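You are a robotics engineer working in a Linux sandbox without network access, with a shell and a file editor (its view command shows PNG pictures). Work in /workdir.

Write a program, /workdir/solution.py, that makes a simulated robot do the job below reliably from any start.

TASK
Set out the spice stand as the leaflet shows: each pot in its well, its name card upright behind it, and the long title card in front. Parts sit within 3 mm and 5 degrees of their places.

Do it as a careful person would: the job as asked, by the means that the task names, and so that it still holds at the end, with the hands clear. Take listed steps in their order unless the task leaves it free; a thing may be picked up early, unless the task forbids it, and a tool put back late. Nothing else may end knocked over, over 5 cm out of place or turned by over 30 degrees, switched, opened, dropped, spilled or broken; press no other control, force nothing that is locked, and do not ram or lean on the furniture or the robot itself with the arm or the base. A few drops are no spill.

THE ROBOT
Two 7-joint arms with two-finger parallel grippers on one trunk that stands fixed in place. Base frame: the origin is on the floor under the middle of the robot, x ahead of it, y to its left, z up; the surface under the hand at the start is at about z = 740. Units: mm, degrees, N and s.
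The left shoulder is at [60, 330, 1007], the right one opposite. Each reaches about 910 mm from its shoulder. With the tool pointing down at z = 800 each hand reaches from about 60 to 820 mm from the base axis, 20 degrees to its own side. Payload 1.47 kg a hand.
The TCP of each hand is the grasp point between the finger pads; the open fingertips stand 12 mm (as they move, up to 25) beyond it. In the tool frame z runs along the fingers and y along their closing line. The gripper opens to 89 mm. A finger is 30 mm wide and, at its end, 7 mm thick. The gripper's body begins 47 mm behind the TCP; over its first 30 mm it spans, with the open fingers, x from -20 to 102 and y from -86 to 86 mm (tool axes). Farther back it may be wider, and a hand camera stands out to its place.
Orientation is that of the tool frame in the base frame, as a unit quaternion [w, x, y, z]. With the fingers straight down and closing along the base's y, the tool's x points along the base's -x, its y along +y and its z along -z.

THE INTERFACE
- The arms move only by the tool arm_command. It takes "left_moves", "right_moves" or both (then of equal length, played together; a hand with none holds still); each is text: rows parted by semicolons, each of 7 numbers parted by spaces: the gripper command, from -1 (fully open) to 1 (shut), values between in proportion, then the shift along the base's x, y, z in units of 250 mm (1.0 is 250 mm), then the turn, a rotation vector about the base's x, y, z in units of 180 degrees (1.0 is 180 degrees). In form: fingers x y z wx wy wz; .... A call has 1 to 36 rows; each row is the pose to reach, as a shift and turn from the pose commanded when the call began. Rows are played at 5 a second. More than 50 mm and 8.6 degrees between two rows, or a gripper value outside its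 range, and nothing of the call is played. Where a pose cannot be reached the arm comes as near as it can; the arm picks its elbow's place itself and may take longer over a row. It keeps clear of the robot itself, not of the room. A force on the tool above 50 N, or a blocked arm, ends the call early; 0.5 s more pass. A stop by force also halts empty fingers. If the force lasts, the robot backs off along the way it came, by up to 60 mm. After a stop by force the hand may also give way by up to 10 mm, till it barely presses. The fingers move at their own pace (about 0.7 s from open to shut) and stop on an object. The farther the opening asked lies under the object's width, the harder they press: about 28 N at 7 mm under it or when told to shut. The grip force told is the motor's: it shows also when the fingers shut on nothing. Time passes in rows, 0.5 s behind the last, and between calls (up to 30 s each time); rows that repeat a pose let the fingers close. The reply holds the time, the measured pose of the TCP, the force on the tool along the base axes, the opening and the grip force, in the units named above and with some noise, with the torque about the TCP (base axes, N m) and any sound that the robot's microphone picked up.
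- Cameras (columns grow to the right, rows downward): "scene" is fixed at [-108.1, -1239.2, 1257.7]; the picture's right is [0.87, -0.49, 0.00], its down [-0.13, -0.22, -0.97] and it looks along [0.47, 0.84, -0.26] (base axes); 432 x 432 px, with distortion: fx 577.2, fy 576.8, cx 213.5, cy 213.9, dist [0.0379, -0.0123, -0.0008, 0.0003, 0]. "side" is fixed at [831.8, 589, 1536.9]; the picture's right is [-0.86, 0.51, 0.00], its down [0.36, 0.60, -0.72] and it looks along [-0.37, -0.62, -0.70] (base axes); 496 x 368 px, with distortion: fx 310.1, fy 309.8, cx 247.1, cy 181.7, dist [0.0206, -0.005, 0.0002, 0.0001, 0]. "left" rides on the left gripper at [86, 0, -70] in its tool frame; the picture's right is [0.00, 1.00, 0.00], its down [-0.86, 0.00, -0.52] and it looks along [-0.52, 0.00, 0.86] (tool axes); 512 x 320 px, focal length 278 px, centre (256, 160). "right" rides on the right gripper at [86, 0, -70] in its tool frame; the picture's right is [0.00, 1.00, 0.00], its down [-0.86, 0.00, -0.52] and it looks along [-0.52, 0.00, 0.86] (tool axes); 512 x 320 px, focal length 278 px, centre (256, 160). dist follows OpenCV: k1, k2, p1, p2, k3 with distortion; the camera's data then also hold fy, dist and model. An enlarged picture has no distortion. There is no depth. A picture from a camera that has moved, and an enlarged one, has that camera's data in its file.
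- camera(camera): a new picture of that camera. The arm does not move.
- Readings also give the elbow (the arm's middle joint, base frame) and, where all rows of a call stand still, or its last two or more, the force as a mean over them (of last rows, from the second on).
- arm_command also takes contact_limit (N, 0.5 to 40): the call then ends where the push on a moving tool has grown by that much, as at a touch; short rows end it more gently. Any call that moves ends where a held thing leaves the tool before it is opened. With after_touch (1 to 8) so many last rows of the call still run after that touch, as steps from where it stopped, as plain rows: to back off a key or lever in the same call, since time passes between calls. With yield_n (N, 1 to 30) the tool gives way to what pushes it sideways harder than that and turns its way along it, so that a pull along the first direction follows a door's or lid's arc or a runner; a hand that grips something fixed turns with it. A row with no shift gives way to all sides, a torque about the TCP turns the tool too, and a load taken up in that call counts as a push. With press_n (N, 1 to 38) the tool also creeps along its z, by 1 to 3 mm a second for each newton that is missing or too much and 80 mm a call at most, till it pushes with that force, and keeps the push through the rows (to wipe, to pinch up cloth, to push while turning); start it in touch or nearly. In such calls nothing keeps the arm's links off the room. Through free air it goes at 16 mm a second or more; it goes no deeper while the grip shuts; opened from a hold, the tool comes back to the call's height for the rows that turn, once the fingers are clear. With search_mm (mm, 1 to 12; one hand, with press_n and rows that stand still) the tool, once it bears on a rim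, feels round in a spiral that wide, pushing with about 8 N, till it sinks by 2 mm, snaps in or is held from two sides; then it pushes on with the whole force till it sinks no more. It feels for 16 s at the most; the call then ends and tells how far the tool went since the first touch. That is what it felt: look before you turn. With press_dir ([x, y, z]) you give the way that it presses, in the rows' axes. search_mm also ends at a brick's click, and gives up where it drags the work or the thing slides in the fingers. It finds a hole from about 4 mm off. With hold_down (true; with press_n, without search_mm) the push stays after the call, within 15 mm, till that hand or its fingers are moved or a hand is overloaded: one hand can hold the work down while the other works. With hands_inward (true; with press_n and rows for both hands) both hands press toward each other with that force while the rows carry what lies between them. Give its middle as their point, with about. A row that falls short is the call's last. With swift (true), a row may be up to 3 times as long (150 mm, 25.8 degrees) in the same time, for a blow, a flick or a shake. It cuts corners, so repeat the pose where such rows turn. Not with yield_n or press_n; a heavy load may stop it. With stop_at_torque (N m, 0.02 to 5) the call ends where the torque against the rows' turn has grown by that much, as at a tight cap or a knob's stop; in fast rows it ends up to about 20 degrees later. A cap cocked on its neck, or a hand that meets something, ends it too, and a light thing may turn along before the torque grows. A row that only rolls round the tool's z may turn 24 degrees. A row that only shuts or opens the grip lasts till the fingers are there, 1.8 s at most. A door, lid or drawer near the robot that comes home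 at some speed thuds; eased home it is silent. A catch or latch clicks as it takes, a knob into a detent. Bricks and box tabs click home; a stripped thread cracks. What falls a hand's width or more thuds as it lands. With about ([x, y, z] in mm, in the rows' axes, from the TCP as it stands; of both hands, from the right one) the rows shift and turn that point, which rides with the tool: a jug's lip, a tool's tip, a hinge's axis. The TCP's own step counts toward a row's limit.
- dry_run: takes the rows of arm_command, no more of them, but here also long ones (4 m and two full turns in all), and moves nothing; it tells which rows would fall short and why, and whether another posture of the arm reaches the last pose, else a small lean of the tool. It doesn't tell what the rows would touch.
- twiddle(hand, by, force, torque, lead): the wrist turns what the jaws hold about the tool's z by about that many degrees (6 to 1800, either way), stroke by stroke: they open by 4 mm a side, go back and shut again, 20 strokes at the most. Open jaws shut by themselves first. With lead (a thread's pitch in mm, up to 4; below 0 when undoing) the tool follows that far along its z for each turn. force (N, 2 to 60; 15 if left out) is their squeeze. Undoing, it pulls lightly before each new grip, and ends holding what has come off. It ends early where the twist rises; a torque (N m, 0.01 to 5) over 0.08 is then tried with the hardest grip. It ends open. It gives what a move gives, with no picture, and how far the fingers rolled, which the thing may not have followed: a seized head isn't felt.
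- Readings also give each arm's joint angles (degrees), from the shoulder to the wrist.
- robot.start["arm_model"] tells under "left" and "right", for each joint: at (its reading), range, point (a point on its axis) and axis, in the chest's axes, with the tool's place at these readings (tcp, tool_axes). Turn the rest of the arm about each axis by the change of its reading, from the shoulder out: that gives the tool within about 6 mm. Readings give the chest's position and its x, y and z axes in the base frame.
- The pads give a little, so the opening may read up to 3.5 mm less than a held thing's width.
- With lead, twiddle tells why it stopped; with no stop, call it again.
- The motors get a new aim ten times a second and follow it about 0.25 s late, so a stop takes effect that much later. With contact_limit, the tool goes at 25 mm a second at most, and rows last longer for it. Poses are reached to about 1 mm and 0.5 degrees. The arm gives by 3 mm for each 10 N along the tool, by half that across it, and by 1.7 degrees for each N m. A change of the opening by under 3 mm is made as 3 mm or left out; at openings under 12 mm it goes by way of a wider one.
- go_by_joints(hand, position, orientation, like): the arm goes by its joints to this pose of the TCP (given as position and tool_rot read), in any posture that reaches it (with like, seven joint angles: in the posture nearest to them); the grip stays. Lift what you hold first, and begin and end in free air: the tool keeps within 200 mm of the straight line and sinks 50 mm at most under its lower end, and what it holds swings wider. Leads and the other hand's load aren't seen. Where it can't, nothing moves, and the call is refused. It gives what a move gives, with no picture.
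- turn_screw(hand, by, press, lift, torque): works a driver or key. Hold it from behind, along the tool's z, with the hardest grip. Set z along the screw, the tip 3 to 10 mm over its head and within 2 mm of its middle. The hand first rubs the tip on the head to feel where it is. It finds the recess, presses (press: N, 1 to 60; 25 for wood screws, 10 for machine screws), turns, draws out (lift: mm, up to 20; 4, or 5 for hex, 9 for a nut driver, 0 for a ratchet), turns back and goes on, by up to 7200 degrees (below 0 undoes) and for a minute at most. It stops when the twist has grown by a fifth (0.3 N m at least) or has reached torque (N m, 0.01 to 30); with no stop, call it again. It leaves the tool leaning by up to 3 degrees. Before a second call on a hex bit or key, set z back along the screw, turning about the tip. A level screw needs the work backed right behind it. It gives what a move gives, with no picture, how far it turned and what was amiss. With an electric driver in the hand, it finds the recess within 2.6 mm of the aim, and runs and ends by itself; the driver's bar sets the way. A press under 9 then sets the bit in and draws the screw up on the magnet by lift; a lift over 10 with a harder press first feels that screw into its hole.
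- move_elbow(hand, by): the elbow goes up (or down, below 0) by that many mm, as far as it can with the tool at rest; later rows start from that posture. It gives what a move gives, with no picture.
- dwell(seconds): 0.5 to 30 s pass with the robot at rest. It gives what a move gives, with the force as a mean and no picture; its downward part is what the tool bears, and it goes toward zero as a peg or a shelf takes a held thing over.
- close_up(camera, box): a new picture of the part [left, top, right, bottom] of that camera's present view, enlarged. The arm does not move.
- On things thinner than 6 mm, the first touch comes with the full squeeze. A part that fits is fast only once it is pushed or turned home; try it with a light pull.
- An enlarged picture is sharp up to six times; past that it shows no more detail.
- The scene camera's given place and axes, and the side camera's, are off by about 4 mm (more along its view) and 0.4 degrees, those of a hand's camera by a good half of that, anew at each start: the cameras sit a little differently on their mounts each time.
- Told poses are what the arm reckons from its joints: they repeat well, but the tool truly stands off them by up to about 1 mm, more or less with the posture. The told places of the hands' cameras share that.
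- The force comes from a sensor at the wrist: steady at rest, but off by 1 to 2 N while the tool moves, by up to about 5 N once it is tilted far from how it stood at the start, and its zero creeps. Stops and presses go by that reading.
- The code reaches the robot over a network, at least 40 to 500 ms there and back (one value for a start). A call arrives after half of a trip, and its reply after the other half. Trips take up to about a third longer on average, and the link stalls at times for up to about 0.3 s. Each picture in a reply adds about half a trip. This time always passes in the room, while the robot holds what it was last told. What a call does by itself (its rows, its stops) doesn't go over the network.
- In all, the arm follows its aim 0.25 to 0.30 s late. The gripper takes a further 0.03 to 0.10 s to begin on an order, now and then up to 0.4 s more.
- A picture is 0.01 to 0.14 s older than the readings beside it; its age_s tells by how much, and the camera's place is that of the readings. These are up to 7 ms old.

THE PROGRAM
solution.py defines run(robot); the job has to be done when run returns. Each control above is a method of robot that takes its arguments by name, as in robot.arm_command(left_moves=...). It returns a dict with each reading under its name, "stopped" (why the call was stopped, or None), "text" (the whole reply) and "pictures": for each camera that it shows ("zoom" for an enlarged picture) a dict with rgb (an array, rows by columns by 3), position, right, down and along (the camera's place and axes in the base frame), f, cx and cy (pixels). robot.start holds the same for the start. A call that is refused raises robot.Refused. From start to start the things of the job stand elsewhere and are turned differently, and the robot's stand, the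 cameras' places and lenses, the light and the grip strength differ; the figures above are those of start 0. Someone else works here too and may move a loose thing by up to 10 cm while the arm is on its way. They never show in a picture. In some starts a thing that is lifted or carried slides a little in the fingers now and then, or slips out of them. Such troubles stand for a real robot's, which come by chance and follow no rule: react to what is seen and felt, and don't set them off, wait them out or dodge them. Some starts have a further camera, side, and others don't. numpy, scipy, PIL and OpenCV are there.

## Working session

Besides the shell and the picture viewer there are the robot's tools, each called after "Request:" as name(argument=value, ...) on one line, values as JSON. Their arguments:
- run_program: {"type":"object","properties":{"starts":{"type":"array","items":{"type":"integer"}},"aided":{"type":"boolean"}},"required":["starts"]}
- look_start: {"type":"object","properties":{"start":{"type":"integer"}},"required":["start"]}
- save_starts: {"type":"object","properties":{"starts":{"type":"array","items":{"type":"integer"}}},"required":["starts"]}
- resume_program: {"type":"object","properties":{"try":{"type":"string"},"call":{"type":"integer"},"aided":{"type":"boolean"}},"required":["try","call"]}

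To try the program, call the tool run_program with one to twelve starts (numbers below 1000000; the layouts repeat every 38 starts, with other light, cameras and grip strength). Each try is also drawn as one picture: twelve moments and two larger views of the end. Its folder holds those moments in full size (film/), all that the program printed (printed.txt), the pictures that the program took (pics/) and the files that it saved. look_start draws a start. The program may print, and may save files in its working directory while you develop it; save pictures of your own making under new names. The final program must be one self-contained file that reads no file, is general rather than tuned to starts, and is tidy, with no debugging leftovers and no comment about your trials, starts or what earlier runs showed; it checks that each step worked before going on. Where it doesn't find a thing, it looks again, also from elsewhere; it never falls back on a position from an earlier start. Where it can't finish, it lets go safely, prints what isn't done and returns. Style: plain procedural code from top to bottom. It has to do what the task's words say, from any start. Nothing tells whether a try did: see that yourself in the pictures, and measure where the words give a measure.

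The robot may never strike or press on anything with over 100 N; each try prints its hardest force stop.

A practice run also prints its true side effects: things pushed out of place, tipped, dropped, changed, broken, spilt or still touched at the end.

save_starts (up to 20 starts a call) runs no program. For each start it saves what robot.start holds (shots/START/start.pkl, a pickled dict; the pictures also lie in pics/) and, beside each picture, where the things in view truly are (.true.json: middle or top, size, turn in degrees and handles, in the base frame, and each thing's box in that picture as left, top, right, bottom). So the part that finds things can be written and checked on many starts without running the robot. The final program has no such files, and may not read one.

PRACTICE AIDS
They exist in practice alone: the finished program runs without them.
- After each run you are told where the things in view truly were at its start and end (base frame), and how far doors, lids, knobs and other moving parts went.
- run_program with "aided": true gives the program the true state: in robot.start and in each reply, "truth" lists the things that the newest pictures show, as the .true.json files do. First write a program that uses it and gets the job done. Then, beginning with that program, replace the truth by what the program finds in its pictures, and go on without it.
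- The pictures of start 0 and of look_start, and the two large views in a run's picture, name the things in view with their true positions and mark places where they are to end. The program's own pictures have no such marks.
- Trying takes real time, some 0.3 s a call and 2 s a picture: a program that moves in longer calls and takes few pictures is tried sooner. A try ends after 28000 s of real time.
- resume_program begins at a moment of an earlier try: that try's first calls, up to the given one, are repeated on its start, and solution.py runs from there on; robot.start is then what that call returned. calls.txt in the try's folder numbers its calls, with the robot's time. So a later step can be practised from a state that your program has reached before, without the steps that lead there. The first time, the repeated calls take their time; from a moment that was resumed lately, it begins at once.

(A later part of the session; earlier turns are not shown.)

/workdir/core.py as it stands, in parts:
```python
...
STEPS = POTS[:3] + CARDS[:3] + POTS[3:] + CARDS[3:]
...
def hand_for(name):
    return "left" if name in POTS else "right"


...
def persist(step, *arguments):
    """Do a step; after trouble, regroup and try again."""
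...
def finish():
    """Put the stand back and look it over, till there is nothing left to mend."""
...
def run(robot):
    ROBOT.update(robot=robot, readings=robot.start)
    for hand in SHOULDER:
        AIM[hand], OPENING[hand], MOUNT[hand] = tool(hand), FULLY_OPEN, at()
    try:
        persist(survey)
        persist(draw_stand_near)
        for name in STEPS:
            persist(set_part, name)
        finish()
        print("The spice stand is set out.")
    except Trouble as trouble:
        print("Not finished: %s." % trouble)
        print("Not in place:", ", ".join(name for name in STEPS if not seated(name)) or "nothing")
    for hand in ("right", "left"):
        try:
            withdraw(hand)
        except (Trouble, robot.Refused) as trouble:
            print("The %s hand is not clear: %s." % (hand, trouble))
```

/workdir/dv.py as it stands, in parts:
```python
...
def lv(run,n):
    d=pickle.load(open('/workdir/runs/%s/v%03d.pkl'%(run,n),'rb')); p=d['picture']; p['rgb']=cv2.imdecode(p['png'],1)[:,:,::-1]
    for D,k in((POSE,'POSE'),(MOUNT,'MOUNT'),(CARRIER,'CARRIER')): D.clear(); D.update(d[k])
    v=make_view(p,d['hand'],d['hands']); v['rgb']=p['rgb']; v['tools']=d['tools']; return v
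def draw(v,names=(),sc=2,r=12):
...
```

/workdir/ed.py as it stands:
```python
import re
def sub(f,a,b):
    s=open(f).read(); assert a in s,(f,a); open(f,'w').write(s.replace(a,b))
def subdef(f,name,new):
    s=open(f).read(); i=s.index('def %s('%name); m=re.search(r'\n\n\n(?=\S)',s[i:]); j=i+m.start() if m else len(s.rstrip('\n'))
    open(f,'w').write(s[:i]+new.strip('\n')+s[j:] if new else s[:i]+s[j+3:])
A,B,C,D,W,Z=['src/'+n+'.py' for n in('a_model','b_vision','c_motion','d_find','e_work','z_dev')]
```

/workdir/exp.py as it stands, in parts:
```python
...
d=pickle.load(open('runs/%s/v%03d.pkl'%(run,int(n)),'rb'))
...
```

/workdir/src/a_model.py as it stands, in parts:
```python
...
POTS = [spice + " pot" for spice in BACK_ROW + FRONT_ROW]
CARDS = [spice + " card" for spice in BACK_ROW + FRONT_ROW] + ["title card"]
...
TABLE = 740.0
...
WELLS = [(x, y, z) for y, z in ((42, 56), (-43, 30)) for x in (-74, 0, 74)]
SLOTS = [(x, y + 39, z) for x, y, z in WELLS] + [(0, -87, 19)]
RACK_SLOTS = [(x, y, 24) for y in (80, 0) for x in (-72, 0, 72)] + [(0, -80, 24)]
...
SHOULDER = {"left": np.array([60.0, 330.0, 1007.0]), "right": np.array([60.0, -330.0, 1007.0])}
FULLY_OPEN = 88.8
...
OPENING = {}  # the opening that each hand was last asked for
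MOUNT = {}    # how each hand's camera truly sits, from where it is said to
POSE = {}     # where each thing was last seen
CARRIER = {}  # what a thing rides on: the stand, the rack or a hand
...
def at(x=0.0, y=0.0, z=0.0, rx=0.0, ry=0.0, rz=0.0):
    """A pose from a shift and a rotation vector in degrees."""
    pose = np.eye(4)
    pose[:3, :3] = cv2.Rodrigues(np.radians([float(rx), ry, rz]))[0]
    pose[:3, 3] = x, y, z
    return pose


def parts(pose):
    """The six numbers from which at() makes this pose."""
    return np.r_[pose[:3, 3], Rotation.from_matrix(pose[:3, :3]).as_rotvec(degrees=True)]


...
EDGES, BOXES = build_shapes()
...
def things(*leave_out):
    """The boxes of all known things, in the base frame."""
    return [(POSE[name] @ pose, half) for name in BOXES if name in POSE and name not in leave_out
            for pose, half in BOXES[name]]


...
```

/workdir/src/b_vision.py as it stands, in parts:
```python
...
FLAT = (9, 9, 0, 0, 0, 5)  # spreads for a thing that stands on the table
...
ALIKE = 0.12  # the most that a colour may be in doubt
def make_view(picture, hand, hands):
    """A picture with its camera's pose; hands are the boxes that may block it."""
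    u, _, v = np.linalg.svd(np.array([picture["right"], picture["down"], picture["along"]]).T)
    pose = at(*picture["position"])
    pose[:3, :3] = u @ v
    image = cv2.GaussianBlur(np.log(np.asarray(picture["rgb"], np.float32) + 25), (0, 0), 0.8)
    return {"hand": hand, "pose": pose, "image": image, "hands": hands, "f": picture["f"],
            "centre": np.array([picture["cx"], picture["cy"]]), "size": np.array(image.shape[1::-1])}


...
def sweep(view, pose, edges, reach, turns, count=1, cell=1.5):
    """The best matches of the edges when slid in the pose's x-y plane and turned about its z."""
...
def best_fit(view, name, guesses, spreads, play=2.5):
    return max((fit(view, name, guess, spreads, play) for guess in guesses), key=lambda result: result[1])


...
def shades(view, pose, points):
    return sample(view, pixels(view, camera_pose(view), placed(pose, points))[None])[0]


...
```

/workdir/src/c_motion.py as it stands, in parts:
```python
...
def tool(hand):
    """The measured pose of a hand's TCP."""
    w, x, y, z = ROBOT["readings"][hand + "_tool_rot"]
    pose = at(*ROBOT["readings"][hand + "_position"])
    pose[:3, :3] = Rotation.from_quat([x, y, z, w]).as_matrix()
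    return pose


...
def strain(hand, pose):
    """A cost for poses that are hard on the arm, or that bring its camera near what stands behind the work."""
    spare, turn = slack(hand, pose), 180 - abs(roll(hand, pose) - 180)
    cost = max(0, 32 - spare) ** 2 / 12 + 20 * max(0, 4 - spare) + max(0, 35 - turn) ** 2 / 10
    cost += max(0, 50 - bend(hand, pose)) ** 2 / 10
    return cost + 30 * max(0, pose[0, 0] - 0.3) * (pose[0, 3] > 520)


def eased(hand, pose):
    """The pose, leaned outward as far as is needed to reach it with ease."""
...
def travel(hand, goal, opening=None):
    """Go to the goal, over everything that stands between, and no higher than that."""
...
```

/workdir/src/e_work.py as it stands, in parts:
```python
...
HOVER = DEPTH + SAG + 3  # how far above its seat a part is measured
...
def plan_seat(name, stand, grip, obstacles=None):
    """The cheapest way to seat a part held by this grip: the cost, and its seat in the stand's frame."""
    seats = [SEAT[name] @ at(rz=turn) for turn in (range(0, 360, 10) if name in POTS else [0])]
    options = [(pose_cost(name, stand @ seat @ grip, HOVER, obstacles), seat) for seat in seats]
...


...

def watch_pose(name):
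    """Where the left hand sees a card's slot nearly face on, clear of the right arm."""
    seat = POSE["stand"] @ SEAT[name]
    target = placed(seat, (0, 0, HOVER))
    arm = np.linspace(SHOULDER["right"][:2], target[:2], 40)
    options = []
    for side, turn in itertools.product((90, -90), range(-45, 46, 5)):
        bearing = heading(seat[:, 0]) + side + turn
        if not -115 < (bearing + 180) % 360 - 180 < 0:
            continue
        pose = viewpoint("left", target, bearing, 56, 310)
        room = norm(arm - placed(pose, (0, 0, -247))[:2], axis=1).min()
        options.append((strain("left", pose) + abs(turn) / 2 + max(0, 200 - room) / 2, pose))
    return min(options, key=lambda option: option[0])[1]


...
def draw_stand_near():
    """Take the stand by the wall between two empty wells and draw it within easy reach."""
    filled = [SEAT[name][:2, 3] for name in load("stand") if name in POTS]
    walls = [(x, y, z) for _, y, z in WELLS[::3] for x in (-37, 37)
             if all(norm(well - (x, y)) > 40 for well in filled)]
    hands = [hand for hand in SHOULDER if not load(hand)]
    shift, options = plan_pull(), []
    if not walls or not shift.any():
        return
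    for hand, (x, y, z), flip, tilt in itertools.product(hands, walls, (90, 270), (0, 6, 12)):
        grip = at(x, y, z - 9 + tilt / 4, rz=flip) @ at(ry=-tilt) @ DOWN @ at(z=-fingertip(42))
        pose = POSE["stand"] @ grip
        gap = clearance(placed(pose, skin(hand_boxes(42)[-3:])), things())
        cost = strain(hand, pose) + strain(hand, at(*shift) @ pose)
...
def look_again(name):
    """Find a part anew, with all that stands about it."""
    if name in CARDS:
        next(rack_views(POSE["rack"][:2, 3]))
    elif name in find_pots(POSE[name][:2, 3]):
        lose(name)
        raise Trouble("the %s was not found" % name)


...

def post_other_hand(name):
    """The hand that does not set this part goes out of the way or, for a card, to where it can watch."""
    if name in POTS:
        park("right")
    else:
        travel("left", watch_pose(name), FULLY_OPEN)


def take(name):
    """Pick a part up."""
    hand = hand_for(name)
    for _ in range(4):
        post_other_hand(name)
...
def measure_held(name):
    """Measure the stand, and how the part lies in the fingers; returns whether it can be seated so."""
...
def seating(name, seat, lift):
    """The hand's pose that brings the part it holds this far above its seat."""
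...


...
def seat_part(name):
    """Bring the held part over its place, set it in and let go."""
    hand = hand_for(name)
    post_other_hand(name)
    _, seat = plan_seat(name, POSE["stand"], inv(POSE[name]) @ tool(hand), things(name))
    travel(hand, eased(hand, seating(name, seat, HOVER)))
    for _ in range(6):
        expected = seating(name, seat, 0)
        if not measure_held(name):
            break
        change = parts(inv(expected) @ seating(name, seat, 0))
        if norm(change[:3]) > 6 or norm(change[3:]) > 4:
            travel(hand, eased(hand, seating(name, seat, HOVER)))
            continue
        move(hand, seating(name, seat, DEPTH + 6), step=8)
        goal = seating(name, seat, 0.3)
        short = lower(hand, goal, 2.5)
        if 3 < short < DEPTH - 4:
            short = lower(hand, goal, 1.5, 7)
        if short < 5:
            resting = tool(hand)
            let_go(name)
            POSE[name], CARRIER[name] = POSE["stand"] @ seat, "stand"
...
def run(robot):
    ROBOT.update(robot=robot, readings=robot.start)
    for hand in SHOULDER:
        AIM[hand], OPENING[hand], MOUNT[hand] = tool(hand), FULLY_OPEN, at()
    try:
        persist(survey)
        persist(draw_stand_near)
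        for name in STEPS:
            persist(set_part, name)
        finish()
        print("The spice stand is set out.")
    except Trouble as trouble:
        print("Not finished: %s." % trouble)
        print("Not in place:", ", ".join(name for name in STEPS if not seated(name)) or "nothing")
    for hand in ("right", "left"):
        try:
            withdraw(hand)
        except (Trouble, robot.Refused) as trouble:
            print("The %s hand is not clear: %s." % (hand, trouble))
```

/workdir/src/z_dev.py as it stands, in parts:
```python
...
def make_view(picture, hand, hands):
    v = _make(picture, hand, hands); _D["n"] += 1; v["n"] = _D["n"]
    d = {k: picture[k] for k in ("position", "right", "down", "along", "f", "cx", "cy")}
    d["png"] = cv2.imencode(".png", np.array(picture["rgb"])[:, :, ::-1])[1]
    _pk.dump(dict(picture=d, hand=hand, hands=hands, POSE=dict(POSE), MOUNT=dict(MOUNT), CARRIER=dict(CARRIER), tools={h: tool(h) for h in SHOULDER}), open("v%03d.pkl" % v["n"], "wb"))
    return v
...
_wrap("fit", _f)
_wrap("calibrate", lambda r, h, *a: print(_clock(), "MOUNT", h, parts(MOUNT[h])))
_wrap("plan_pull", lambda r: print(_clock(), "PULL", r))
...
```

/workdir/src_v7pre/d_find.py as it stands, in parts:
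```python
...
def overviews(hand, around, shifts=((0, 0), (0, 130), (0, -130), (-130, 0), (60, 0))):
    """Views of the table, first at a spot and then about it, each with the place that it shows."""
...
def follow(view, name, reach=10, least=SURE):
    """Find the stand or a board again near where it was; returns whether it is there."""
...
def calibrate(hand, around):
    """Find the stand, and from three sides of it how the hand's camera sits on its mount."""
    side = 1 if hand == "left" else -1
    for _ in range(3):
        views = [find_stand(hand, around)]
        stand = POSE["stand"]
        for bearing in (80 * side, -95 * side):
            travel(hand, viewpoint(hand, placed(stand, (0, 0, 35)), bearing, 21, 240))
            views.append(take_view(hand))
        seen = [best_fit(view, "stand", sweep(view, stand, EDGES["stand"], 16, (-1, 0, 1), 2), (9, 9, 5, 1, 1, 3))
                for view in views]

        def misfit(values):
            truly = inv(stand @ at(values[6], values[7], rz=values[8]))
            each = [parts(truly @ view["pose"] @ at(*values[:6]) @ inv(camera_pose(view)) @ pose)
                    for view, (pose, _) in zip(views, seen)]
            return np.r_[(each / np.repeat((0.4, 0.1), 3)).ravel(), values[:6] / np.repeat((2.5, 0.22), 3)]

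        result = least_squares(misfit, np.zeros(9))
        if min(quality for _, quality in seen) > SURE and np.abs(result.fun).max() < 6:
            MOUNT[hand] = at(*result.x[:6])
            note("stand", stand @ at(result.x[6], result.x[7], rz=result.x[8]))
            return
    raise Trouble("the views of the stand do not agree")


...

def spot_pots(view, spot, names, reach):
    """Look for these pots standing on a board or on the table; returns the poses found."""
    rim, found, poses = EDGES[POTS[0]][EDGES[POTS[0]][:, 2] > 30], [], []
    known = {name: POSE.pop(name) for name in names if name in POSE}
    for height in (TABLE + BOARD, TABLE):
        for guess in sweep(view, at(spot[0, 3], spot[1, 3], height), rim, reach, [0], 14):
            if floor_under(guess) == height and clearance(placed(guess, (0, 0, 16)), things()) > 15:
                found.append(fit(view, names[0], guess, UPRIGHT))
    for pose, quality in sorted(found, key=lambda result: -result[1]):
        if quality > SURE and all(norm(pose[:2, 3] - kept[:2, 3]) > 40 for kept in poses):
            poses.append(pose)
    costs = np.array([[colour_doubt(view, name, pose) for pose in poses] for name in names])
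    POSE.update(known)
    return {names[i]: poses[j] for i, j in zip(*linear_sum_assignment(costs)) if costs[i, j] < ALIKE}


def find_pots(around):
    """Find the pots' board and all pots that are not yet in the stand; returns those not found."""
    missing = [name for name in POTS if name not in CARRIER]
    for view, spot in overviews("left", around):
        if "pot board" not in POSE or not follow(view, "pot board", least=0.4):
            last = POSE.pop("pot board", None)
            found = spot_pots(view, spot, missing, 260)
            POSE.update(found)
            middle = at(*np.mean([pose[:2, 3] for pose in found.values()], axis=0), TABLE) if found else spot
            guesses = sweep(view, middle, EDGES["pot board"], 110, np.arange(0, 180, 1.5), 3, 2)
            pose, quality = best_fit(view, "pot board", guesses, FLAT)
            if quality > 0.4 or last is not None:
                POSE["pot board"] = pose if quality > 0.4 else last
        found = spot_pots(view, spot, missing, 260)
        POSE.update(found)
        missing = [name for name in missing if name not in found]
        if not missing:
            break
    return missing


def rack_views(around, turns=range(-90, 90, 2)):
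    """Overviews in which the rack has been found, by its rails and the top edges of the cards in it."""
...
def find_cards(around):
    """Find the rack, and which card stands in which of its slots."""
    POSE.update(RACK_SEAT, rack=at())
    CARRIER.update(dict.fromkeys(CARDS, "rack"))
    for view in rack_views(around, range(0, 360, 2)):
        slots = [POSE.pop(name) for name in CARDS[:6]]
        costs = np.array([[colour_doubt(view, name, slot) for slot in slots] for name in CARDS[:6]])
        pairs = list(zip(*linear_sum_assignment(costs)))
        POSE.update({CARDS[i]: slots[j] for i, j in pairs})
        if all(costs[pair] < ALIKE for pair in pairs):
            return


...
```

View /workdir/v/a.png

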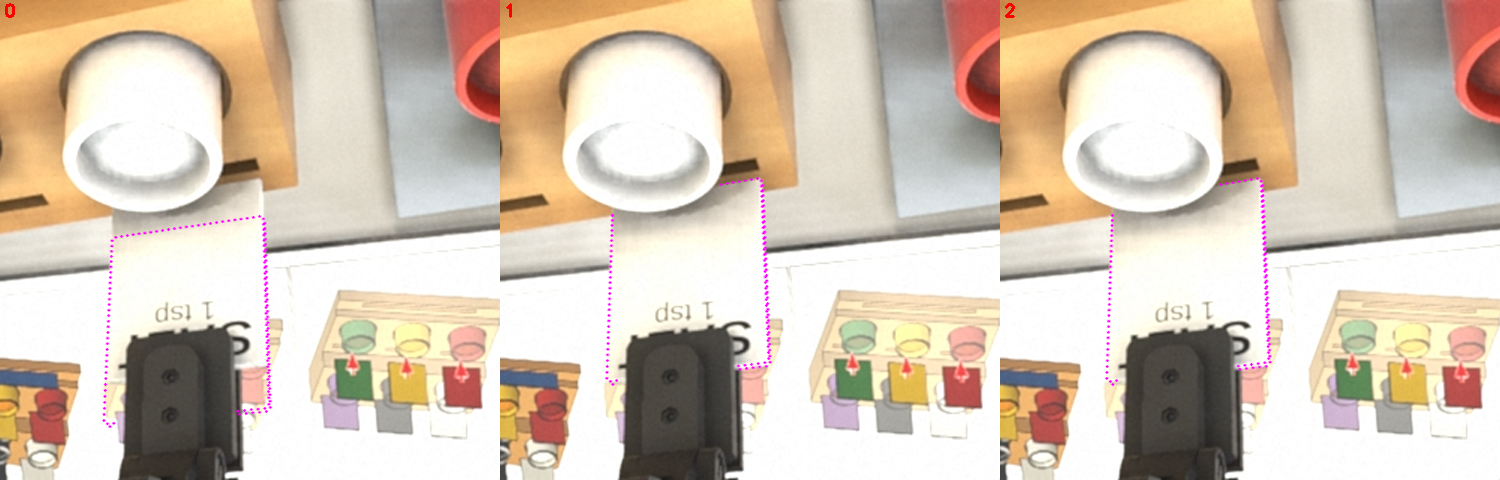

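```bash
cd /workdir && cat > p26.py <<'E'
from ed import *
sub(A,'''SLOTS = [(x, y + 39, z)''','''WALLS = [(x, y, z) for _, y, z in WELLS[::3] for x in (-37, 37)]  # between the wells
SLOTS = [(x, y + 39, z)''')
sub(A,'''POSE = {}     #''','''GLARE = {}    # how much brighter than usual each hand's camera shows things
POSE = {}     #''')
sub(B,'''    image = cv2.GaussianBlur(np.log(np.asarray(picture["rgb"], np.float32) + 25), (0, 0), 0.8)
''','''    rgb = np.asarray(picture["rgb"], np.float32)
    highlights = 0.4 * ((rgb - 190).clip(0) / 65) ** 2
    image = cv2.GaussianBlur(np.log(rgb + 25) + highlights - GLARE[hand], (0, 0), 0.8)
''')
sub(D,'''how the hand's camera sits on its mount."""''','''how the hand's camera sits and how bright it is."""''')
sub(D,'''            MOUNT[hand] = at(*result.x[:6])
''','''            MOUNT[hand] = at(*result.x[:6])
            GLARE[hand] += float(np.median([shades(view, stand, WALLS)[:, 1] for view in views]) - np.log(145 + 25))
''')
sub(D,'''    return {names[i]: poses[j] for i, j in zip(*linear_sum_assignment(costs)) if costs[i, j] < ALIKE}
''','''    return {names[i]: poses[j] for i, j in matches(costs)}
''')
sub(D,'''def spot_pots(''','''def matches(doubts):
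    """Pair the colours (rows) with the things seen (columns); the one pair that is left over may be less sure."""
    pairs = list(zip(*linear_sum_assignment(doubts)))
    sure = [pair for pair in pairs if doubts[pair] < ALIKE]
    left_over = doubts.shape == (len(sure) + 1,) * 2
    return [pair for pair in pairs if doubts[pair] < (2.5 if left_over else 1) * ALIKE]


def spot_pots(''')
subdef(D,'find_pots','''
def find_pots(around):
    """Find the pots' board and all pots that are not yet in the stand; returns those not found."""
    loose, found = [name for name in POTS if name not in CARRIER], {}
    for view, spot in overviews("left", around):
        if "pot board" not in POSE or not follow(view, "pot board", least=0.4):
            last = POSE.pop("pot board", None)
            seen = spot_pots(view, spot, loose, 260)
            POSE.update(seen)
            middle = at(*np.mean([pose[:2, 3] for pose in seen.values()], axis=0), TABLE) if seen else spot
            guesses = sweep(view, middle, EDGES["pot board"], 110, np.arange(0, 180, 1.5), 3, 2)
            pose, quality = best_fit(view, "pot board", guesses, FLAT)
            if quality > 0.4 or last is not None:
                POSE["pot board"] = pose if quality > 0.4 else last
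        seen = spot_pots(view, spot, loose, 260)
        POSE.update(seen)
        found = {name: pose for name, pose in found.items()
                 if all(norm((pose - new)[:2, 3]) > 30 for new in seen.values())} | seen
        if len(found) == len(loose):
            break
    return [name for name in loose if name not in found]
''')
sub(D,'''        pairs = list(zip(*linear_sum_assignment(costs)))
        POSE.update({CARDS[i]: slots[j] for i, j in pairs})
        if all(costs[pair] < ALIKE for pair in pairs):
            return
''','''        POSE.update({CARDS[i]: slots[j] for i, j in zip(*linear_sum_assignment(costs))})
        if len(matches(costs)) == len(slots):
            return
''')
sub(W,'''def watch_pose(name):
    """Where the left hand sees a card's slot nearly face on, clear of the right arm."""''','''def watch_pose(name, aslant):
    """Where the left hand sees a card's slot about this far off face on, clear of the right arm."""''')
sub(W,'strain("left", pose) + abs(turn) / 2 +','strain("left", pose) + abs(abs(turn) - aslant) / 2 +')
sub(W,'def post_other_hand(name):','def post_other_hand(name, aslant=0):')
sub(W,'watch_pose(name), FULLY_OPEN','watch_pose(name, aslant), FULLY_OPEN')
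sub(W,'''    walls = [(x, y, z) for _, y, z in WELLS[::3] for x in (-37, 37)
             if all(norm(well - (x, y)) > 40 for well in filled)]
''','''    walls = [wall for wall in WALLS if all(norm(well - wall[:2]) > 40 for well in filled)]
''')
sub(W,'''    post_other_hand(name)
    _, seat = plan_seat(name, POSE["stand"], inv(POSE[name]) @ tool(hand), things(name))
    travel(hand, eased(hand, seating(name, seat, HOVER)))
    for _ in range(6):
        expected = seating(name, seat, 0)
        if not measure_held(name):
            break
        change = parts(inv(expected) @ seating(name, seat, 0))
        if norm(change[:3]) > 6 or norm(change[3:]) > 4:
            travel(hand, eased(hand, seating(name, seat, HOVER)))
            continue
''','''    _, seat = plan_seat(name, POSE["stand"], inv(POSE[name]) @ tool(hand), things(name))
    for aslant in (0, 0, 25, 40, 15, 30, 0):
        post_other_hand(name, aslant)
        travel(hand, eased(hand, seating(name, seat, HOVER + aslant / 2 * (name in CARDS))))
        expected, fits = seating(name, seat, 0), measure_held(name)
        if name in POTS and not fits:
            break
        change = parts(inv(expected) @ seating(name, seat, 0))
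        if not fits or norm(change[:3]) > 6 or norm(change[3:]) > 4:
            continue
''')
sub(W,'AIM[hand], OPENING[hand], MOUNT[hand] = tool(hand), FULLY_OPEN, at()','AIM[hand], OPENING[hand], MOUNT[hand], GLARE[hand] = tool(hand), FULLY_OPEN, at(), 0.0')
sub(Z,'MOUNT=dict(MOUNT),','MOUNT=dict(MOUNT), GLARE=dict(GLARE),')
sub(Z,'"MOUNT", h, parts(MOUNT[h])','"MOUNT", h, parts(MOUNT[h]), "GLARE %.2f" % GLARE[h]')
sub('dv.py',"    v=make_view(p,d['hand']","    GLARE.update(d.get('GLARE',dict(left=0.0,right=0.0)))\n    v=make_view(p,d['hand']")
E
python3 p26.py; cat e22.txt; cat exp.py
```

```text
592 66 titl C m 0.87 err 9 tilt 2/121 BAD | 593 48 papr O m 0.43 err 6 tilt 0/50  | 593 62 papr O m 0.38 err 29 tilt 6/50  | 596 33 pepp O m 0.44 err 92 tilt 24/102 BAD | 597 67 pepp C m 0.60 err 6 tilt 18/77 BAD | 597 88 pepp C m 0.25 err 15 tilt 55/77 BAD | 598 65 titl C m 0.45 err 46 tilt 22/23 BAD | 6010 28 pepp C m 0.93 err 9 tilt 2/102 BAD | 6011 45 papr C m 0.92 err 11 tilt 8/0 BAD | 6012 56 turm C m 0.79 err 6 tilt 3/90 BAD | 6012 58 turm C m 0.65 err 9 tilt 3/90 BAD | 603 45 papr C m 0.70 err 9 tilt 5/55 BAD | 604 76 titl O m 0.35 err 36 tilt 12/0 BAD | 606 29 pepp C m 0.55 err 7 tilt 6/102 BAD | 606 33 pepp C m 0.62 err 77 tilt 14/101 BAD | 606 37 pepp C m 0.90 err 17 tilt 7/90 BAD | 606 38 pepp C m 0.84 err 10 tilt 4/90 BAD | 606 105 turm C m 0.66 err 31 tilt 7/16 BAD | 607 23 salt C m 0.51 err 6 tilt 5/55 BAD | 607 24 salt C m 0.33 err 63 tilt 35/55 BAD | 607 25 salt C m 0.30 err 117 tilt 22/55 BAD | 607 26 salt C m 0.34 err 126 tilt 31/55 BAD | 607 27 salt C m 0.40 err 6 tilt 3/55 BAD | 607 28 salt C m 0.36 err 45 tilt 40/55 BAD | 607 29 salt O m 0.75 err 166 tilt 77/55 BAD | 607 33 salt O m 0.53 err 82 tilt 76/55 BAD | 
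ok 213 of 239 wrong and sure 12 time 5.1
neg [('606', 49, 'pepp', np.float64(0.65))] 71
"""python3 exp.py RUN VIEW tail.py : solution.py = core + saved state + tail"""
import sys,pickle,glob,numpy as np
run,n,tail=sys.argv[1:4]
d=pickle.load(open('runs/%s/v%03d.pkl'%(run,int(n)),'rb'))
s=''.join(open(f).read() for f in sorted(glob.glob('src/[a-e]_*.py')))
if 'dev' in sys.argv: s+=open('src/z_dev.py').read()
s+='\nnp.set_printoptions(precision=2, suppress=True, linewidth=200)\ndef restore(robot):\n    ROBOT.update(robot=robot, readings=robot.start, drawn=np.zeros(2))\n'
s+='    POSE.update({k:np.array(v) for k,v in %r.items()})\n'%{k:v.tolist() for k,v in d['POSE'].items()}
s+='    MOUNT.update({k:np.array(v) for k,v in %r.items()})\n    CARRIER.update(%r)\n'%({k:v.tolist() for k,v in d['MOUNT'].items()},d['CARRIER'])
s+='''    for h in SHOULDER:
        AIM[h]=tool(h); OPENING[h]=width(h) if not load(h) else 30 if h=="left" else 0
def TR(name,r=None):
    t=(r or ROBOT["readings"]).get("truth",[]); t=t["things"] if isinstance(t,dict) else t
    name={"title card":"long title card","stand":"spice stand"}.get(name,name.replace(" card"," name card"))
    return next((x for x in t if x["name"]==name),{})
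'''
s+=open(tail).read()
if 'dev' in sys.argv: s+="""
_x=run
def run(robot):
    import sys
    out=sys.stdout; sys.stdout=open("log.txt","w")
    try: _x(robot)
    except Exception: print(_tb.format_exc()[-600:])
    finally:
        sys.stdout.close(); sys.stdout=out
        print("".join(l for l in open("log.txt") if not l.lstrip()[:1].isdigit()))
"""
open('solution.py','w').write(s)
```

```bash
cd /workdir && cat hook_drop.py; cat build.sh; cat lg.sh; cat > p27.py <<'E'
from ed import *
sub('exp.py',"s+='''    for h in SHOULDER:","s+='    GLARE.update(%r)\\n'%d.get('GLARE',dict(left=0.0,right=0.0))\ns+='''    for h in SHOULDER:")
E
python3 p27.py
```

```text
# ======== practice drops
import sys as _sys
_DR = {}
_move0 = move
def move(hand, *goals, **k):
    if not _DR:
        rng = _DR["rng"] = np.random.default_rng(int(abs(sum(ROBOT["robot"].start["left_position"]) * 1000)))
        pool = POOL
        _DR["plan"] = {str(n): (int(rng.uniform() < FAR), rng.uniform(0.0, 1.0)) for n in rng.choice(pool, NDROP, replace=False)}
        print("DROPPLAN", _DR["plan"])
    names = load(hand)
    f = _sys._getframe(1)
    if names and names[0] in _DR["plan"] and f.f_code.co_name == "travel" and goals:
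        leg, frac = _DR["plan"][names[0]]
        vertical = norm((goals[0] - AIM[hand])[:2, 3]) < 5 and goals[0][2, 3] > AIM[hand][2, 3]
        if (leg == 0 and vertical and frac < 0.25) or not vertical:
            if leg == 0: frac = 0.4 + 2.4 * frac if vertical else 0.2 * (frac - 0.25)
            P = path(hand, AIM[hand], goals[0], 3)
            del _DR["plan"][names[0]]
            _move0(hand, P[int(frac * (len(P) - 1))], step=20, still=1)
            print(_clock(), "DROP", names[0], POSE[names[0]][:3, 3].round())
            _move0(hand, opening=width(hand) + 5, still=4)
            AIM[hand] = tool(hand); lose(names[0])
            print(_clock(), "LANDED", _tt(names[0]))
            raise Trouble("the %s was let fall" % names[0])
    return _move0(hand, *goals, **k)
#!/bin/bash
cd /workdir; cat src/[a-e]_*.py > core.py
if [ "$1" = final ]; then cp core.py solution.py; else cat core.py src/z_dev.py > solution.py; fi
python3 -m py_compile solution.py && wc -l solution.py
#!/bin/bash
# lg.sh run pattern-to-start-at count
awk -v p="$2" '$0 ~ p {f=1} f' /workdir/runs/$1/log.txt | grep -v -E "${4:-  mv |  park }" | cut -c1-170 | head -${3:-60}
```

```bash
cd /workdir && cat > p28.py <<'E'
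from ed import *
sub(W,'''        for name in STEPS:
            persist(set_part, name)
        finish()
''','''        for name in STEPS:
            set_or_put_off(name)
        finish()
''')
sub(W,'''def run(robot):''','''def set_or_put_off(name):
    """Set a part; if that keeps failing, leave it till the others are out of its way."""
    try:
        persist(set_part, name)
    except Trouble:
        print("The %s is put off till the end." % name)
        persist(withdraw, hand_for(name))


def run(robot):''')
E
python3 p28.py; ./build.sh && (echo; echo 'POOL = CARDS; NDROP = 2; FAR = 0.25'; cat hook_drop.py) >> solution.py; awk 'length>120{print FILENAME": "FNR}' src/[a-e]_*.py; python3 -m pyflakes core.py 2>&1 | head
```

```text
2064 solution.py
python3.13: No module named pyflakes
```

Request:
run_program(starts=[427,207,400,38,1003,1007], aided=true)

```text
start 427: the program ran to its end; ended at 1634 s after 580 calls; force stops 0; side effects: none; picture: runs/073_start427/film.png
truly, at the start (base frame, mm): spice stand middle [619.0, -91.0, 768.0], turned -87.0 degrees; paprika pot middle [639.0, 100.0, 771.0], turned -86.0 degrees; paprika name card middle [684.0, -441.0, 785.0], turned -92.0 degrees; turmeric pot middle [553.0, 176.0, 771.0], turned -86.0 degrees; turmeric name card middle [688.0, -297.0, 785.0], turned -92.0 degrees; oregano pot middle [699.0, 125.0, 771.0], turned -73.0 degrees; oregano name card middle [608.0, -294.0, 785.0], turned -92.0 degrees; salt pot middle [633.0, 182.0, 771.0], turned -86.0 degrees; salt name card middle [604.0, -438.0, 785.0], turned -92.0 degrees; pepper pot middle [559.0, 95.0, 771.0], turned -86.0 degrees; pepper name card middle [686.0, -369.0, 785.0], turned -92.0 degrees; sumac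 pot middle [712.0, 188.0, 771.0], turned -86.0 degrees; sumac name card middle [606.0, -366.0, 785.0], turned -92.0 degrees; long title card middle [526.0, -364.0, 771.0], turned -92.0 degrees; grey card board middle [606.0, -366.0, 752.0], turned -92.0 degrees; red lead middle [556.0, -610.0, 743.0]
truly, at the end (base frame, mm): spice stand middle [583.0, -90.0, 768.0], turned -86.0 degrees; paprika pot middle [534.0, -20.0, 776.0], turned -101.0 degrees; paprika name card middle [573.0, -16.0, 790.0], turned -86.0 degrees; turmeric pot middle [540.0, -93.0, 776.0], turned -112.0 degrees; turmeric name card middle [579.0, -90.0, 790.0], turned -86.0 degrees; oregano pot middle [545.0, -167.0, 776.0], turned -99.0 degrees; oregano name card middle [584.0, -164.0, 790.0], turned -86.0 degrees; salt pot middle [619.0, -14.0, 802.0], turned -101.0 degrees; salt name card middle [658.0, -11.0, 816.0], turned -86.0 degrees; pepper pot middle [624.0, -87.0, 802.0], turned -111.0 degrees; pepper name card middle [663.0, -85.0, 816.0], turned -86.0 degrees; sumac pot middle [630.0, -161.0, 802.0], turned -141.0 degrees; sumac name card middle [668.0, -158.0, 816.0], turned -86.0 degrees; long title card middle [496.0, -96.0, 765.0], turned -86.0 degrees; grey card board middle [607.0, -373.0, 752.0], turned -90.0 degrees; red lead middle [556.0, -610.0, 743.0]
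real 1151 s [" ['salt pot']"] straighten 0 ['Trouble: the salt card was let fall.', 'Trouble: the title card was let fall.', 'Trouble: there is no room to slide the title card.', 'Trouble: the title card slipped out of the fingers.', 'The spice stand is set out.'] VERDICT ok worst 1.2

start 207: the program ran to its end; ended at 746 s after 353 calls; force stops 0; side effects: none; picture: runs/073_start207/film.png
truly, at the start (base frame, mm): spice stand middle [686.0, -15.0, 768.0], turned 4.0 degrees; paprika pot middle [661.0, 172.0, 771.0], turned -101.0 degrees; paprika name card middle [777.0, -367.0, 785.0], turned -87.0 degrees; turmeric pot middle [599.0, 268.0, 771.0], turned -101.0 degrees; turmeric name card middle [768.0, -223.0, 785.0], turned -87.0 degrees; oregano pot middle [740.0, 157.0, 771.0], turned -101.0 degrees; oregano name card middle [688.0, -228.0, 785.0], turned -87.0 degrees; salt pot middle [677.0, 253.0, 771.0], turned -101.0 degrees; salt name card middle [697.0, -372.0, 785.0], turned -87.0 degrees; pepper pot middle [593.0, 200.0, 771.0], turned 7.0 degrees; pepper name card middle [773.0, -295.0, 785.0], turned -87.0 degrees; sumac pot middle [756.0, 237.0, 771.0], turned -101.0 degrees; sumac name card middle [693.0, -300.0, 785.0], turned -87.0 degrees; long title card middle [613.0, -305.0, 771.0], turned -87.0 degrees; grey pot board middle [669.0, 213.0, 746.0], turned -101.0 degrees; red lead middle [606.0, -560.0, 743.0]
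truly, at the end (base frame, mm): spice stand middle [650.0, -23.0, 768.0], turned 3.0 degrees; paprika pot middle [578.0, -68.0, 776.0], turned -131.0 degrees; paprika name card middle [576.0, -30.0, 790.0], turned 3.0 degrees; turmeric pot middle [651.0, -65.0, 776.0], turned -131.0 degrees; turmeric name card middle [649.0, -26.0, 790.0], turned 3.0 degrees; oregano pot middle [725.0, -63.0, 776.0], turned -139.0 degrees; oregano name card middle [723.0, -24.0, 790.0], turned 3.0 degrees; salt pot middle [574.0, 15.0, 802.0], turned -127.0 degrees; salt name card middle [572.0, 54.0, 816.0], turned 3.0 degrees; pepper pot middle [647.0, 19.0, 802.0], turned -9.0 degrees; pepper name card middle [645.0, 58.0, 816.0], turned 3.0 degrees; sumac pot middle [721.0, 23.0, 802.0], turned -107.0 degrees; sumac name card middle [719.0, 61.0, 816.0], turned 3.0 degrees; long title card middle [653.0, -110.0, 765.0], turned 2.0 degrees; red lead middle [606.0, -560.0, 743.0]; red plug middle [715.0, -523.0, 747.0], turned -90.0 degrees
real 486 s [' []'] straighten 0 ['Trouble: the pepper card was let fall.', 'Trouble: the sumac card was let fall.', 'The spice stand is set out.'] VERDICT ok worst 1.8

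start 400: the program ran to its end; ended at 1236 s after 495 calls; force stops 0; side effects: none; picture: runs/073_start400/film.png
truly, at the start (base frame, mm): spice stand middle [686.0, 74.0, 768.0], turned 87.0 degrees; paprika pot middle [666.0, 278.0, 771.0], turned -84.0 degrees; paprika name card middle [766.0, -290.0, 785.0], turned -83.0 degrees; turmeric pot middle [577.0, 351.0, 771.0], turned -84.0 degrees; turmeric name card middle [748.0, -147.0, 785.0], turned -83.0 degrees; oregano pot middle [745.0, 287.0, 771.0], turned -84.0 degrees; oregano name card middle [668.0, -157.0, 785.0], turned -83.0 degrees; salt pot middle [664.0, 347.0, 771.0], turned -151.0 degrees; salt name card middle [686.0, -300.0, 785.0], turned -83.0 degrees; pepper pot middle [586.0, 269.0, 771.0], turned -84.0 degrees; pepper name card middle [757.0, -219.0, 785.0], turned -83.0 degrees; sumac pot middle [736.0, 368.0, 771.0], turned -84.0 degrees; sumac name card middle [677.0, -229.0, 785.0], turned -83.0 degrees; long title card middle [598.0, -239.0, 771.0], turned -83.0 degrees; blue lead middle [606.0, -610.0, 743.0]; yellow lead middle [606.0, -760.0, 743.0]
truly, at the end (base frame, mm): spice stand middle [651.0, 76.0, 768.0], turned 86.0 degrees; paprika pot middle [688.0, -1.0, 776.0], turned -108.0 degrees; paprika name card middle [650.0, 3.0, 790.0], turned 86.0 degrees; turmeric pot middle [693.0, 72.0, 776.0], turned -107.0 degrees; turmeric name card middle [656.0, 75.0, 790.0], turned -94.0 degrees; oregano pot middle [698.0, 147.0, 776.0], turned -96.0 degrees; oregano name card middle [660.0, 148.0, 790.0], turned 87.0 degrees; salt pot middle [604.0, 5.0, 802.0], turned 175.0 degrees; salt name card middle [565.0, 8.0, 816.0], turned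 86.0 degrees; pepper pot middle [608.0, 78.0, 802.0], turned -107.0 degrees; pepper name card middle [570.0, 80.0, 816.0], turned 86.0 degrees; sumac pot middle [613.0, 152.0, 802.0], turned -106.0 degrees; sumac name card middle [575.0, 153.0, 816.0], turned 87.0 degrees; long title card middle [738.0, 70.0, 765.0], turned 86.0 degrees; red lead middle [606.0, -460.0, 743.0]; blue lead middle [606.0, -610.0, 743.0]
real 801 s [" ['turmeric card']", ' []'] straighten 1 ['Trouble: the sumac card was let fall.', 'Trouble: the turmeric card was let fall.', 'Trouble: there is no room to slide the turmeric card.', 'Trouble: there is no room to slide the turmeric card.', 'The spice stand is set out.'] VERDICT ok worst 2.5

start 38: the program ran to its end; ended at 1295 s after 476 calls; force stops 0; side effects: none; picture: runs/073_start38/film.png
truly, at the start (base frame, mm): spice stand middle [627.0, 5.0, 768.0], turned -86.0 degrees; paprika pot middle [646.0, 225.0, 771.0], turned -83.0 degrees; paprika name card middle [704.0, -343.0, 785.0], turned -94.0 degrees; turmeric pot middle [556.0, 296.0, 771.0], turned -83.0 degrees; turmeric name card middle [713.0, -199.0, 785.0], turned -94.0 degrees; oregano pot middle [725.0, 235.0, 771.0], turned -83.0 degrees; oregano name card middle [633.0, -194.0, 785.0], turned -94.0 degrees; salt pot middle [619.0, 306.0, 771.0], turned -83.0 degrees; salt name card middle [624.0, -338.0, 785.0], turned -94.0 degrees; pepper pot middle [566.0, 215.0, 771.0], turned -83.0 degrees; pepper name card middle [708.0, -271.0, 785.0], turned -94.0 degrees; sumac pot middle [715.0, 316.0, 771.0], turned -83.0 degrees; sumac name card middle [629.0, -266.0, 785.0], turned -94.0 degrees; long title card middle [549.0, -261.0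, 771.0], turned -94.0 degrees; grey pot board middle [641.0, 265.0, 746.0], turned -83.0 degrees; blue lead middle [556.0, -660.0, 743.0]
truly, at the end (base frame, mm): spice stand middle [590.0, 3.0, 768.0], turned -87.0 degrees; paprika pot middle [542.0, 73.0, 776.0], turned -99.0 degrees; paprika name card middle [581.0, 76.0, 790.0], turned -87.0 degrees; turmeric pot middle [547.0, 0.0, 776.0], turned -104.0 degrees; turmeric name card middle [586.0, 2.0, 790.0], turned -86.0 degrees; oregano pot middle [551.0, -74.0, 776.0], turned -105.0 degrees; oregano name card middle [590.0, -72.0, 790.0], turned -87.0 degrees; salt pot middle [627.0, 78.0, 802.0], turned -89.0 degrees; salt name card middle [666.0, 80.0, 816.0], turned -87.0 degrees; pepper pot middle [631.0, 4.0, 802.0], turned -99.0 degrees; pepper name card middle [671.0, 7.0, 816.0], turned -87.0 degrees; sumac pot middle [635.0, -69.0, 802.0], turned -139.0 degrees; sumac name card middle [675.0, -67.0, 816.0], turned -87.0 degrees; long title card middle [503.0, -2.0, 765.0], turned -87.0 degrees; red lead middle [556.0, -510.0, 743.0]; red plug middle [665.0, -473.0, 747.0], turned -90.0 degrees
real 811 s [" ['salt card']"] straighten 0 ['Trouble: the sumac card was let fall.', 'Trouble: the paprika card was let fall.', 'Trouble: the left arm was stopped: it fell short.', 'The spice stand is set out.'] VERDICT ok worst 2.0

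start 1003: the program ran to its end; ended at 1524 s after 549 calls; force stops 0; side effects: none; picture: runs/073_start1003/film.png
truly, at the start (base frame, mm): spice stand middle [646.0, -35.0, 768.0], turned -95.0 degrees; paprika pot middle [692.0, 182.0, 771.0], turned 1.0 degrees; paprika name card middle [760.0, -352.0, 785.0], turned -88.0 degrees; turmeric pot middle [600.0, 250.0, 771.0], turned -90.0 degrees; turmeric name card middle [756.0, -208.0, 785.0], turned -88.0 degrees; oregano pot middle [760.0, 168.0, 771.0], turned -90.0 degrees; oregano name card middle [676.0, -210.0, 785.0], turned -88.0 degrees; salt pot middle [680.0, 250.0, 771.0], turned -90.0 degrees; salt name card middle [680.0, -354.0, 785.0], turned -88.0 degrees; pepper pot middle [600.0, 168.0, 771.0], turned -90.0 degrees; pepper name card middle [758.0, -280.0, 785.0], turned -88.0 degrees; sumac pot middle [760.0, 250.0, 771.0], turned -90.0 degrees; sumac name card middle [678.0, -282.0, 785.0], turned -88.0 degrees; long title card middle [598.0, -284.0, 771.0], turned -88.0 degrees; red lead middle [606.0, -560.0, 743.0]; blue lead middle [606.0, -710.0, 743.0]
truly, at the end (base frame, mm): spice stand middle [610.0, -34.0, 768.0], turned -95.0 degrees; paprika pot middle [573.0, 44.0, 776.0], turned -5.0 degrees; paprika name card middle [613.0, 41.0, 790.0], turned -95.0 degrees; turmeric pot middle [568.0, -30.0, 776.0], turned -116.0 degrees; turmeric name card middle [447.0, -459.0, 741.0], turned -78.0 degrees; oregano pot middle [560.0, -104.0, 776.0], turned 20.0 degrees; oregano name card middle [599.0, -108.0, 790.0], turned -95.0 degrees; salt pot middle [658.0, 36.0, 802.0], turned -105.0 degrees; salt name card middle [697.0, 33.0, 816.0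], turned -95.0 degrees; pepper pot middle [652.0, -37.0, 802.0], turned -115.0 degrees; pepper name card middle [690.0, -41.0, 816.0], turned -95.0 degrees; sumac pot middle [645.0, -111.0, 802.0], turned -145.0 degrees; sumac name card middle [683.0, -114.0, 816.0], turned -95.0 degrees; long title card middle [523.0, -26.0, 765.0], turned -95.0 degrees; red lead middle [606.0, -560.0, 743.0]; red plug middle [715.0, -523.0, 747.0], turned -90.0 degrees
real 1000 s [" ['turmeric card']"] straighten 0 ['Trouble: the oregano pot slipped out of the fingers.', 'Trouble: the paprika card was let fall.', 'Trouble: the turmeric card was let fall.', 'Trouble: there is no room to slide the turmeric card.', 'Trouble: there is no room to slide the turmeric card.', 'Trouble: there is no room to slide the turmeric card.', 'Trouble: there is no room to slide the turmeric card.', 'The turmeric card is put off till the end.', 'Trouble: there is no room to slide the turmeric card.', 'Trouble: there is no room to slide the turmeric card.', 'Trouble: there is no room to slide the turmeric card.', 'Trouble: there is no room to slide the turmeric card.', 'Trouble: there is no room to slide the turmeric card.', 'Not finished: the trouble does not go away.', 'Not in place: turmeric card'] VERDICT ['turmeric card [ 438. -121.  -49.] tilt 90'] worst 456.7

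start 1007: the program ran to its end; ended at 1127 s after 441 calls; force stops 0; side effects: none; picture: runs/073_start1007/film.png
truly, at the start (base frame, mm): spice stand middle [609.0, 111.0, 768.0], turned -94.0 degrees; paprika pot middle [622.0, 310.0, 771.0], turned -100.0 degrees; paprika name card middle [710.0, -249.0, 785.0], turned -93.0 degrees; turmeric pot middle [558.0, 405.0, 771.0], turned -100.0 degrees; turmeric name card middle [716.0, -105.0, 785.0], turned -93.0 degrees; oregano pot middle [685.0, 287.0, 771.0], turned -9.0 degrees; oregano name card middle [637.0, -102.0, 785.0], turned -93.0 degrees; salt pot middle [637.0, 391.0, 771.0], turned -100.0 degrees; salt name card middle [630.0, -246.0, 785.0], turned -93.0 degrees; pepper pot middle [544.0, 324.0, 771.0], turned -100.0 degrees; pepper name card middle [713.0, -177.0, 785.0], turned -93.0 degrees; sumac pot middle [716.0, 377.0, 771.0], turned -100.0 degrees; sumac name card middle [633.0, -174.0, 785.0], turned -93.0 degrees; long title card middle [553.0, -170.0, 771.0], turned -93.0 degrees; blue lead middle [556.0, -560.0, 743.0]; yellow lead middle [556.0, -710.0, 743.0]
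truly, at the end (base frame, mm): spice stand middle [574.0, 110.0, 768.0], turned -95.0 degrees; paprika pot middle [537.0, 187.0, 776.0], turned -76.0 degrees; paprika name card middle [576.0, 184.0, 790.0], turned -95.0 degrees; turmeric pot middle [531.0, 113.0, 776.0], turned -135.0 degrees; turmeric name card middle [570.0, 111.0, 790.0], turned -95.0 degrees; oregano pot middle [525.0, 39.0, 776.0], turned -34.0 degrees; oregano name card middle [564.0, 37.0, 790.0], turned -95.0 degrees; salt pot middle [621.0, 180.0, 802.0], turned -115.0 degrees; salt name card middle [379.0, -330.0, 741.0], turned 5.0 degrees; pepper pot middle [615.0, 106.0, 802.0], turned -125.0 degrees; pepper name card middle [654.0, 104.0, 816.0], turned -95.0 degrees; sumac pot middle [610.0, 33.0, 802.0], turned -135.0 degrees; sumac name card middle [649.0, 30.0, 816.0], turned -95.0 degrees; long title card middle [487.0, 117.0, 765.0], turned -95.0 degrees; red lead middle [556.0, -411.0, 743.0]; blue lead middle [556.0, -560.0, 743.0]
real 812 s [" ['salt card']"] straighten 0 ['Trouble: the salt card was let fall.', 'Trouble: there is no room to slide the salt card.', 'Trouble: there is no room to slide the salt card.', 'Trouble: there is no room to slide the salt card.', 'Trouble: there is no room to slide the salt card.', 'The salt card is put off till the end.', 'Trouble: the paprika card was let fall.', 'Trouble: there is no room to slide the salt card.', 'Trouble: there is no room to slide the salt card.', 'Trouble: there is no room to slide the salt card.', 'Trouble: there is no room to slide the salt card.', 'Trouble: there is no room to slide the salt card.', 'Not finished: the trouble does not go away.', 'Not in place: salt card'] VERDICT ['salt card [ 529. -237.  -75.]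 tilt 90'] worst 584.7
```

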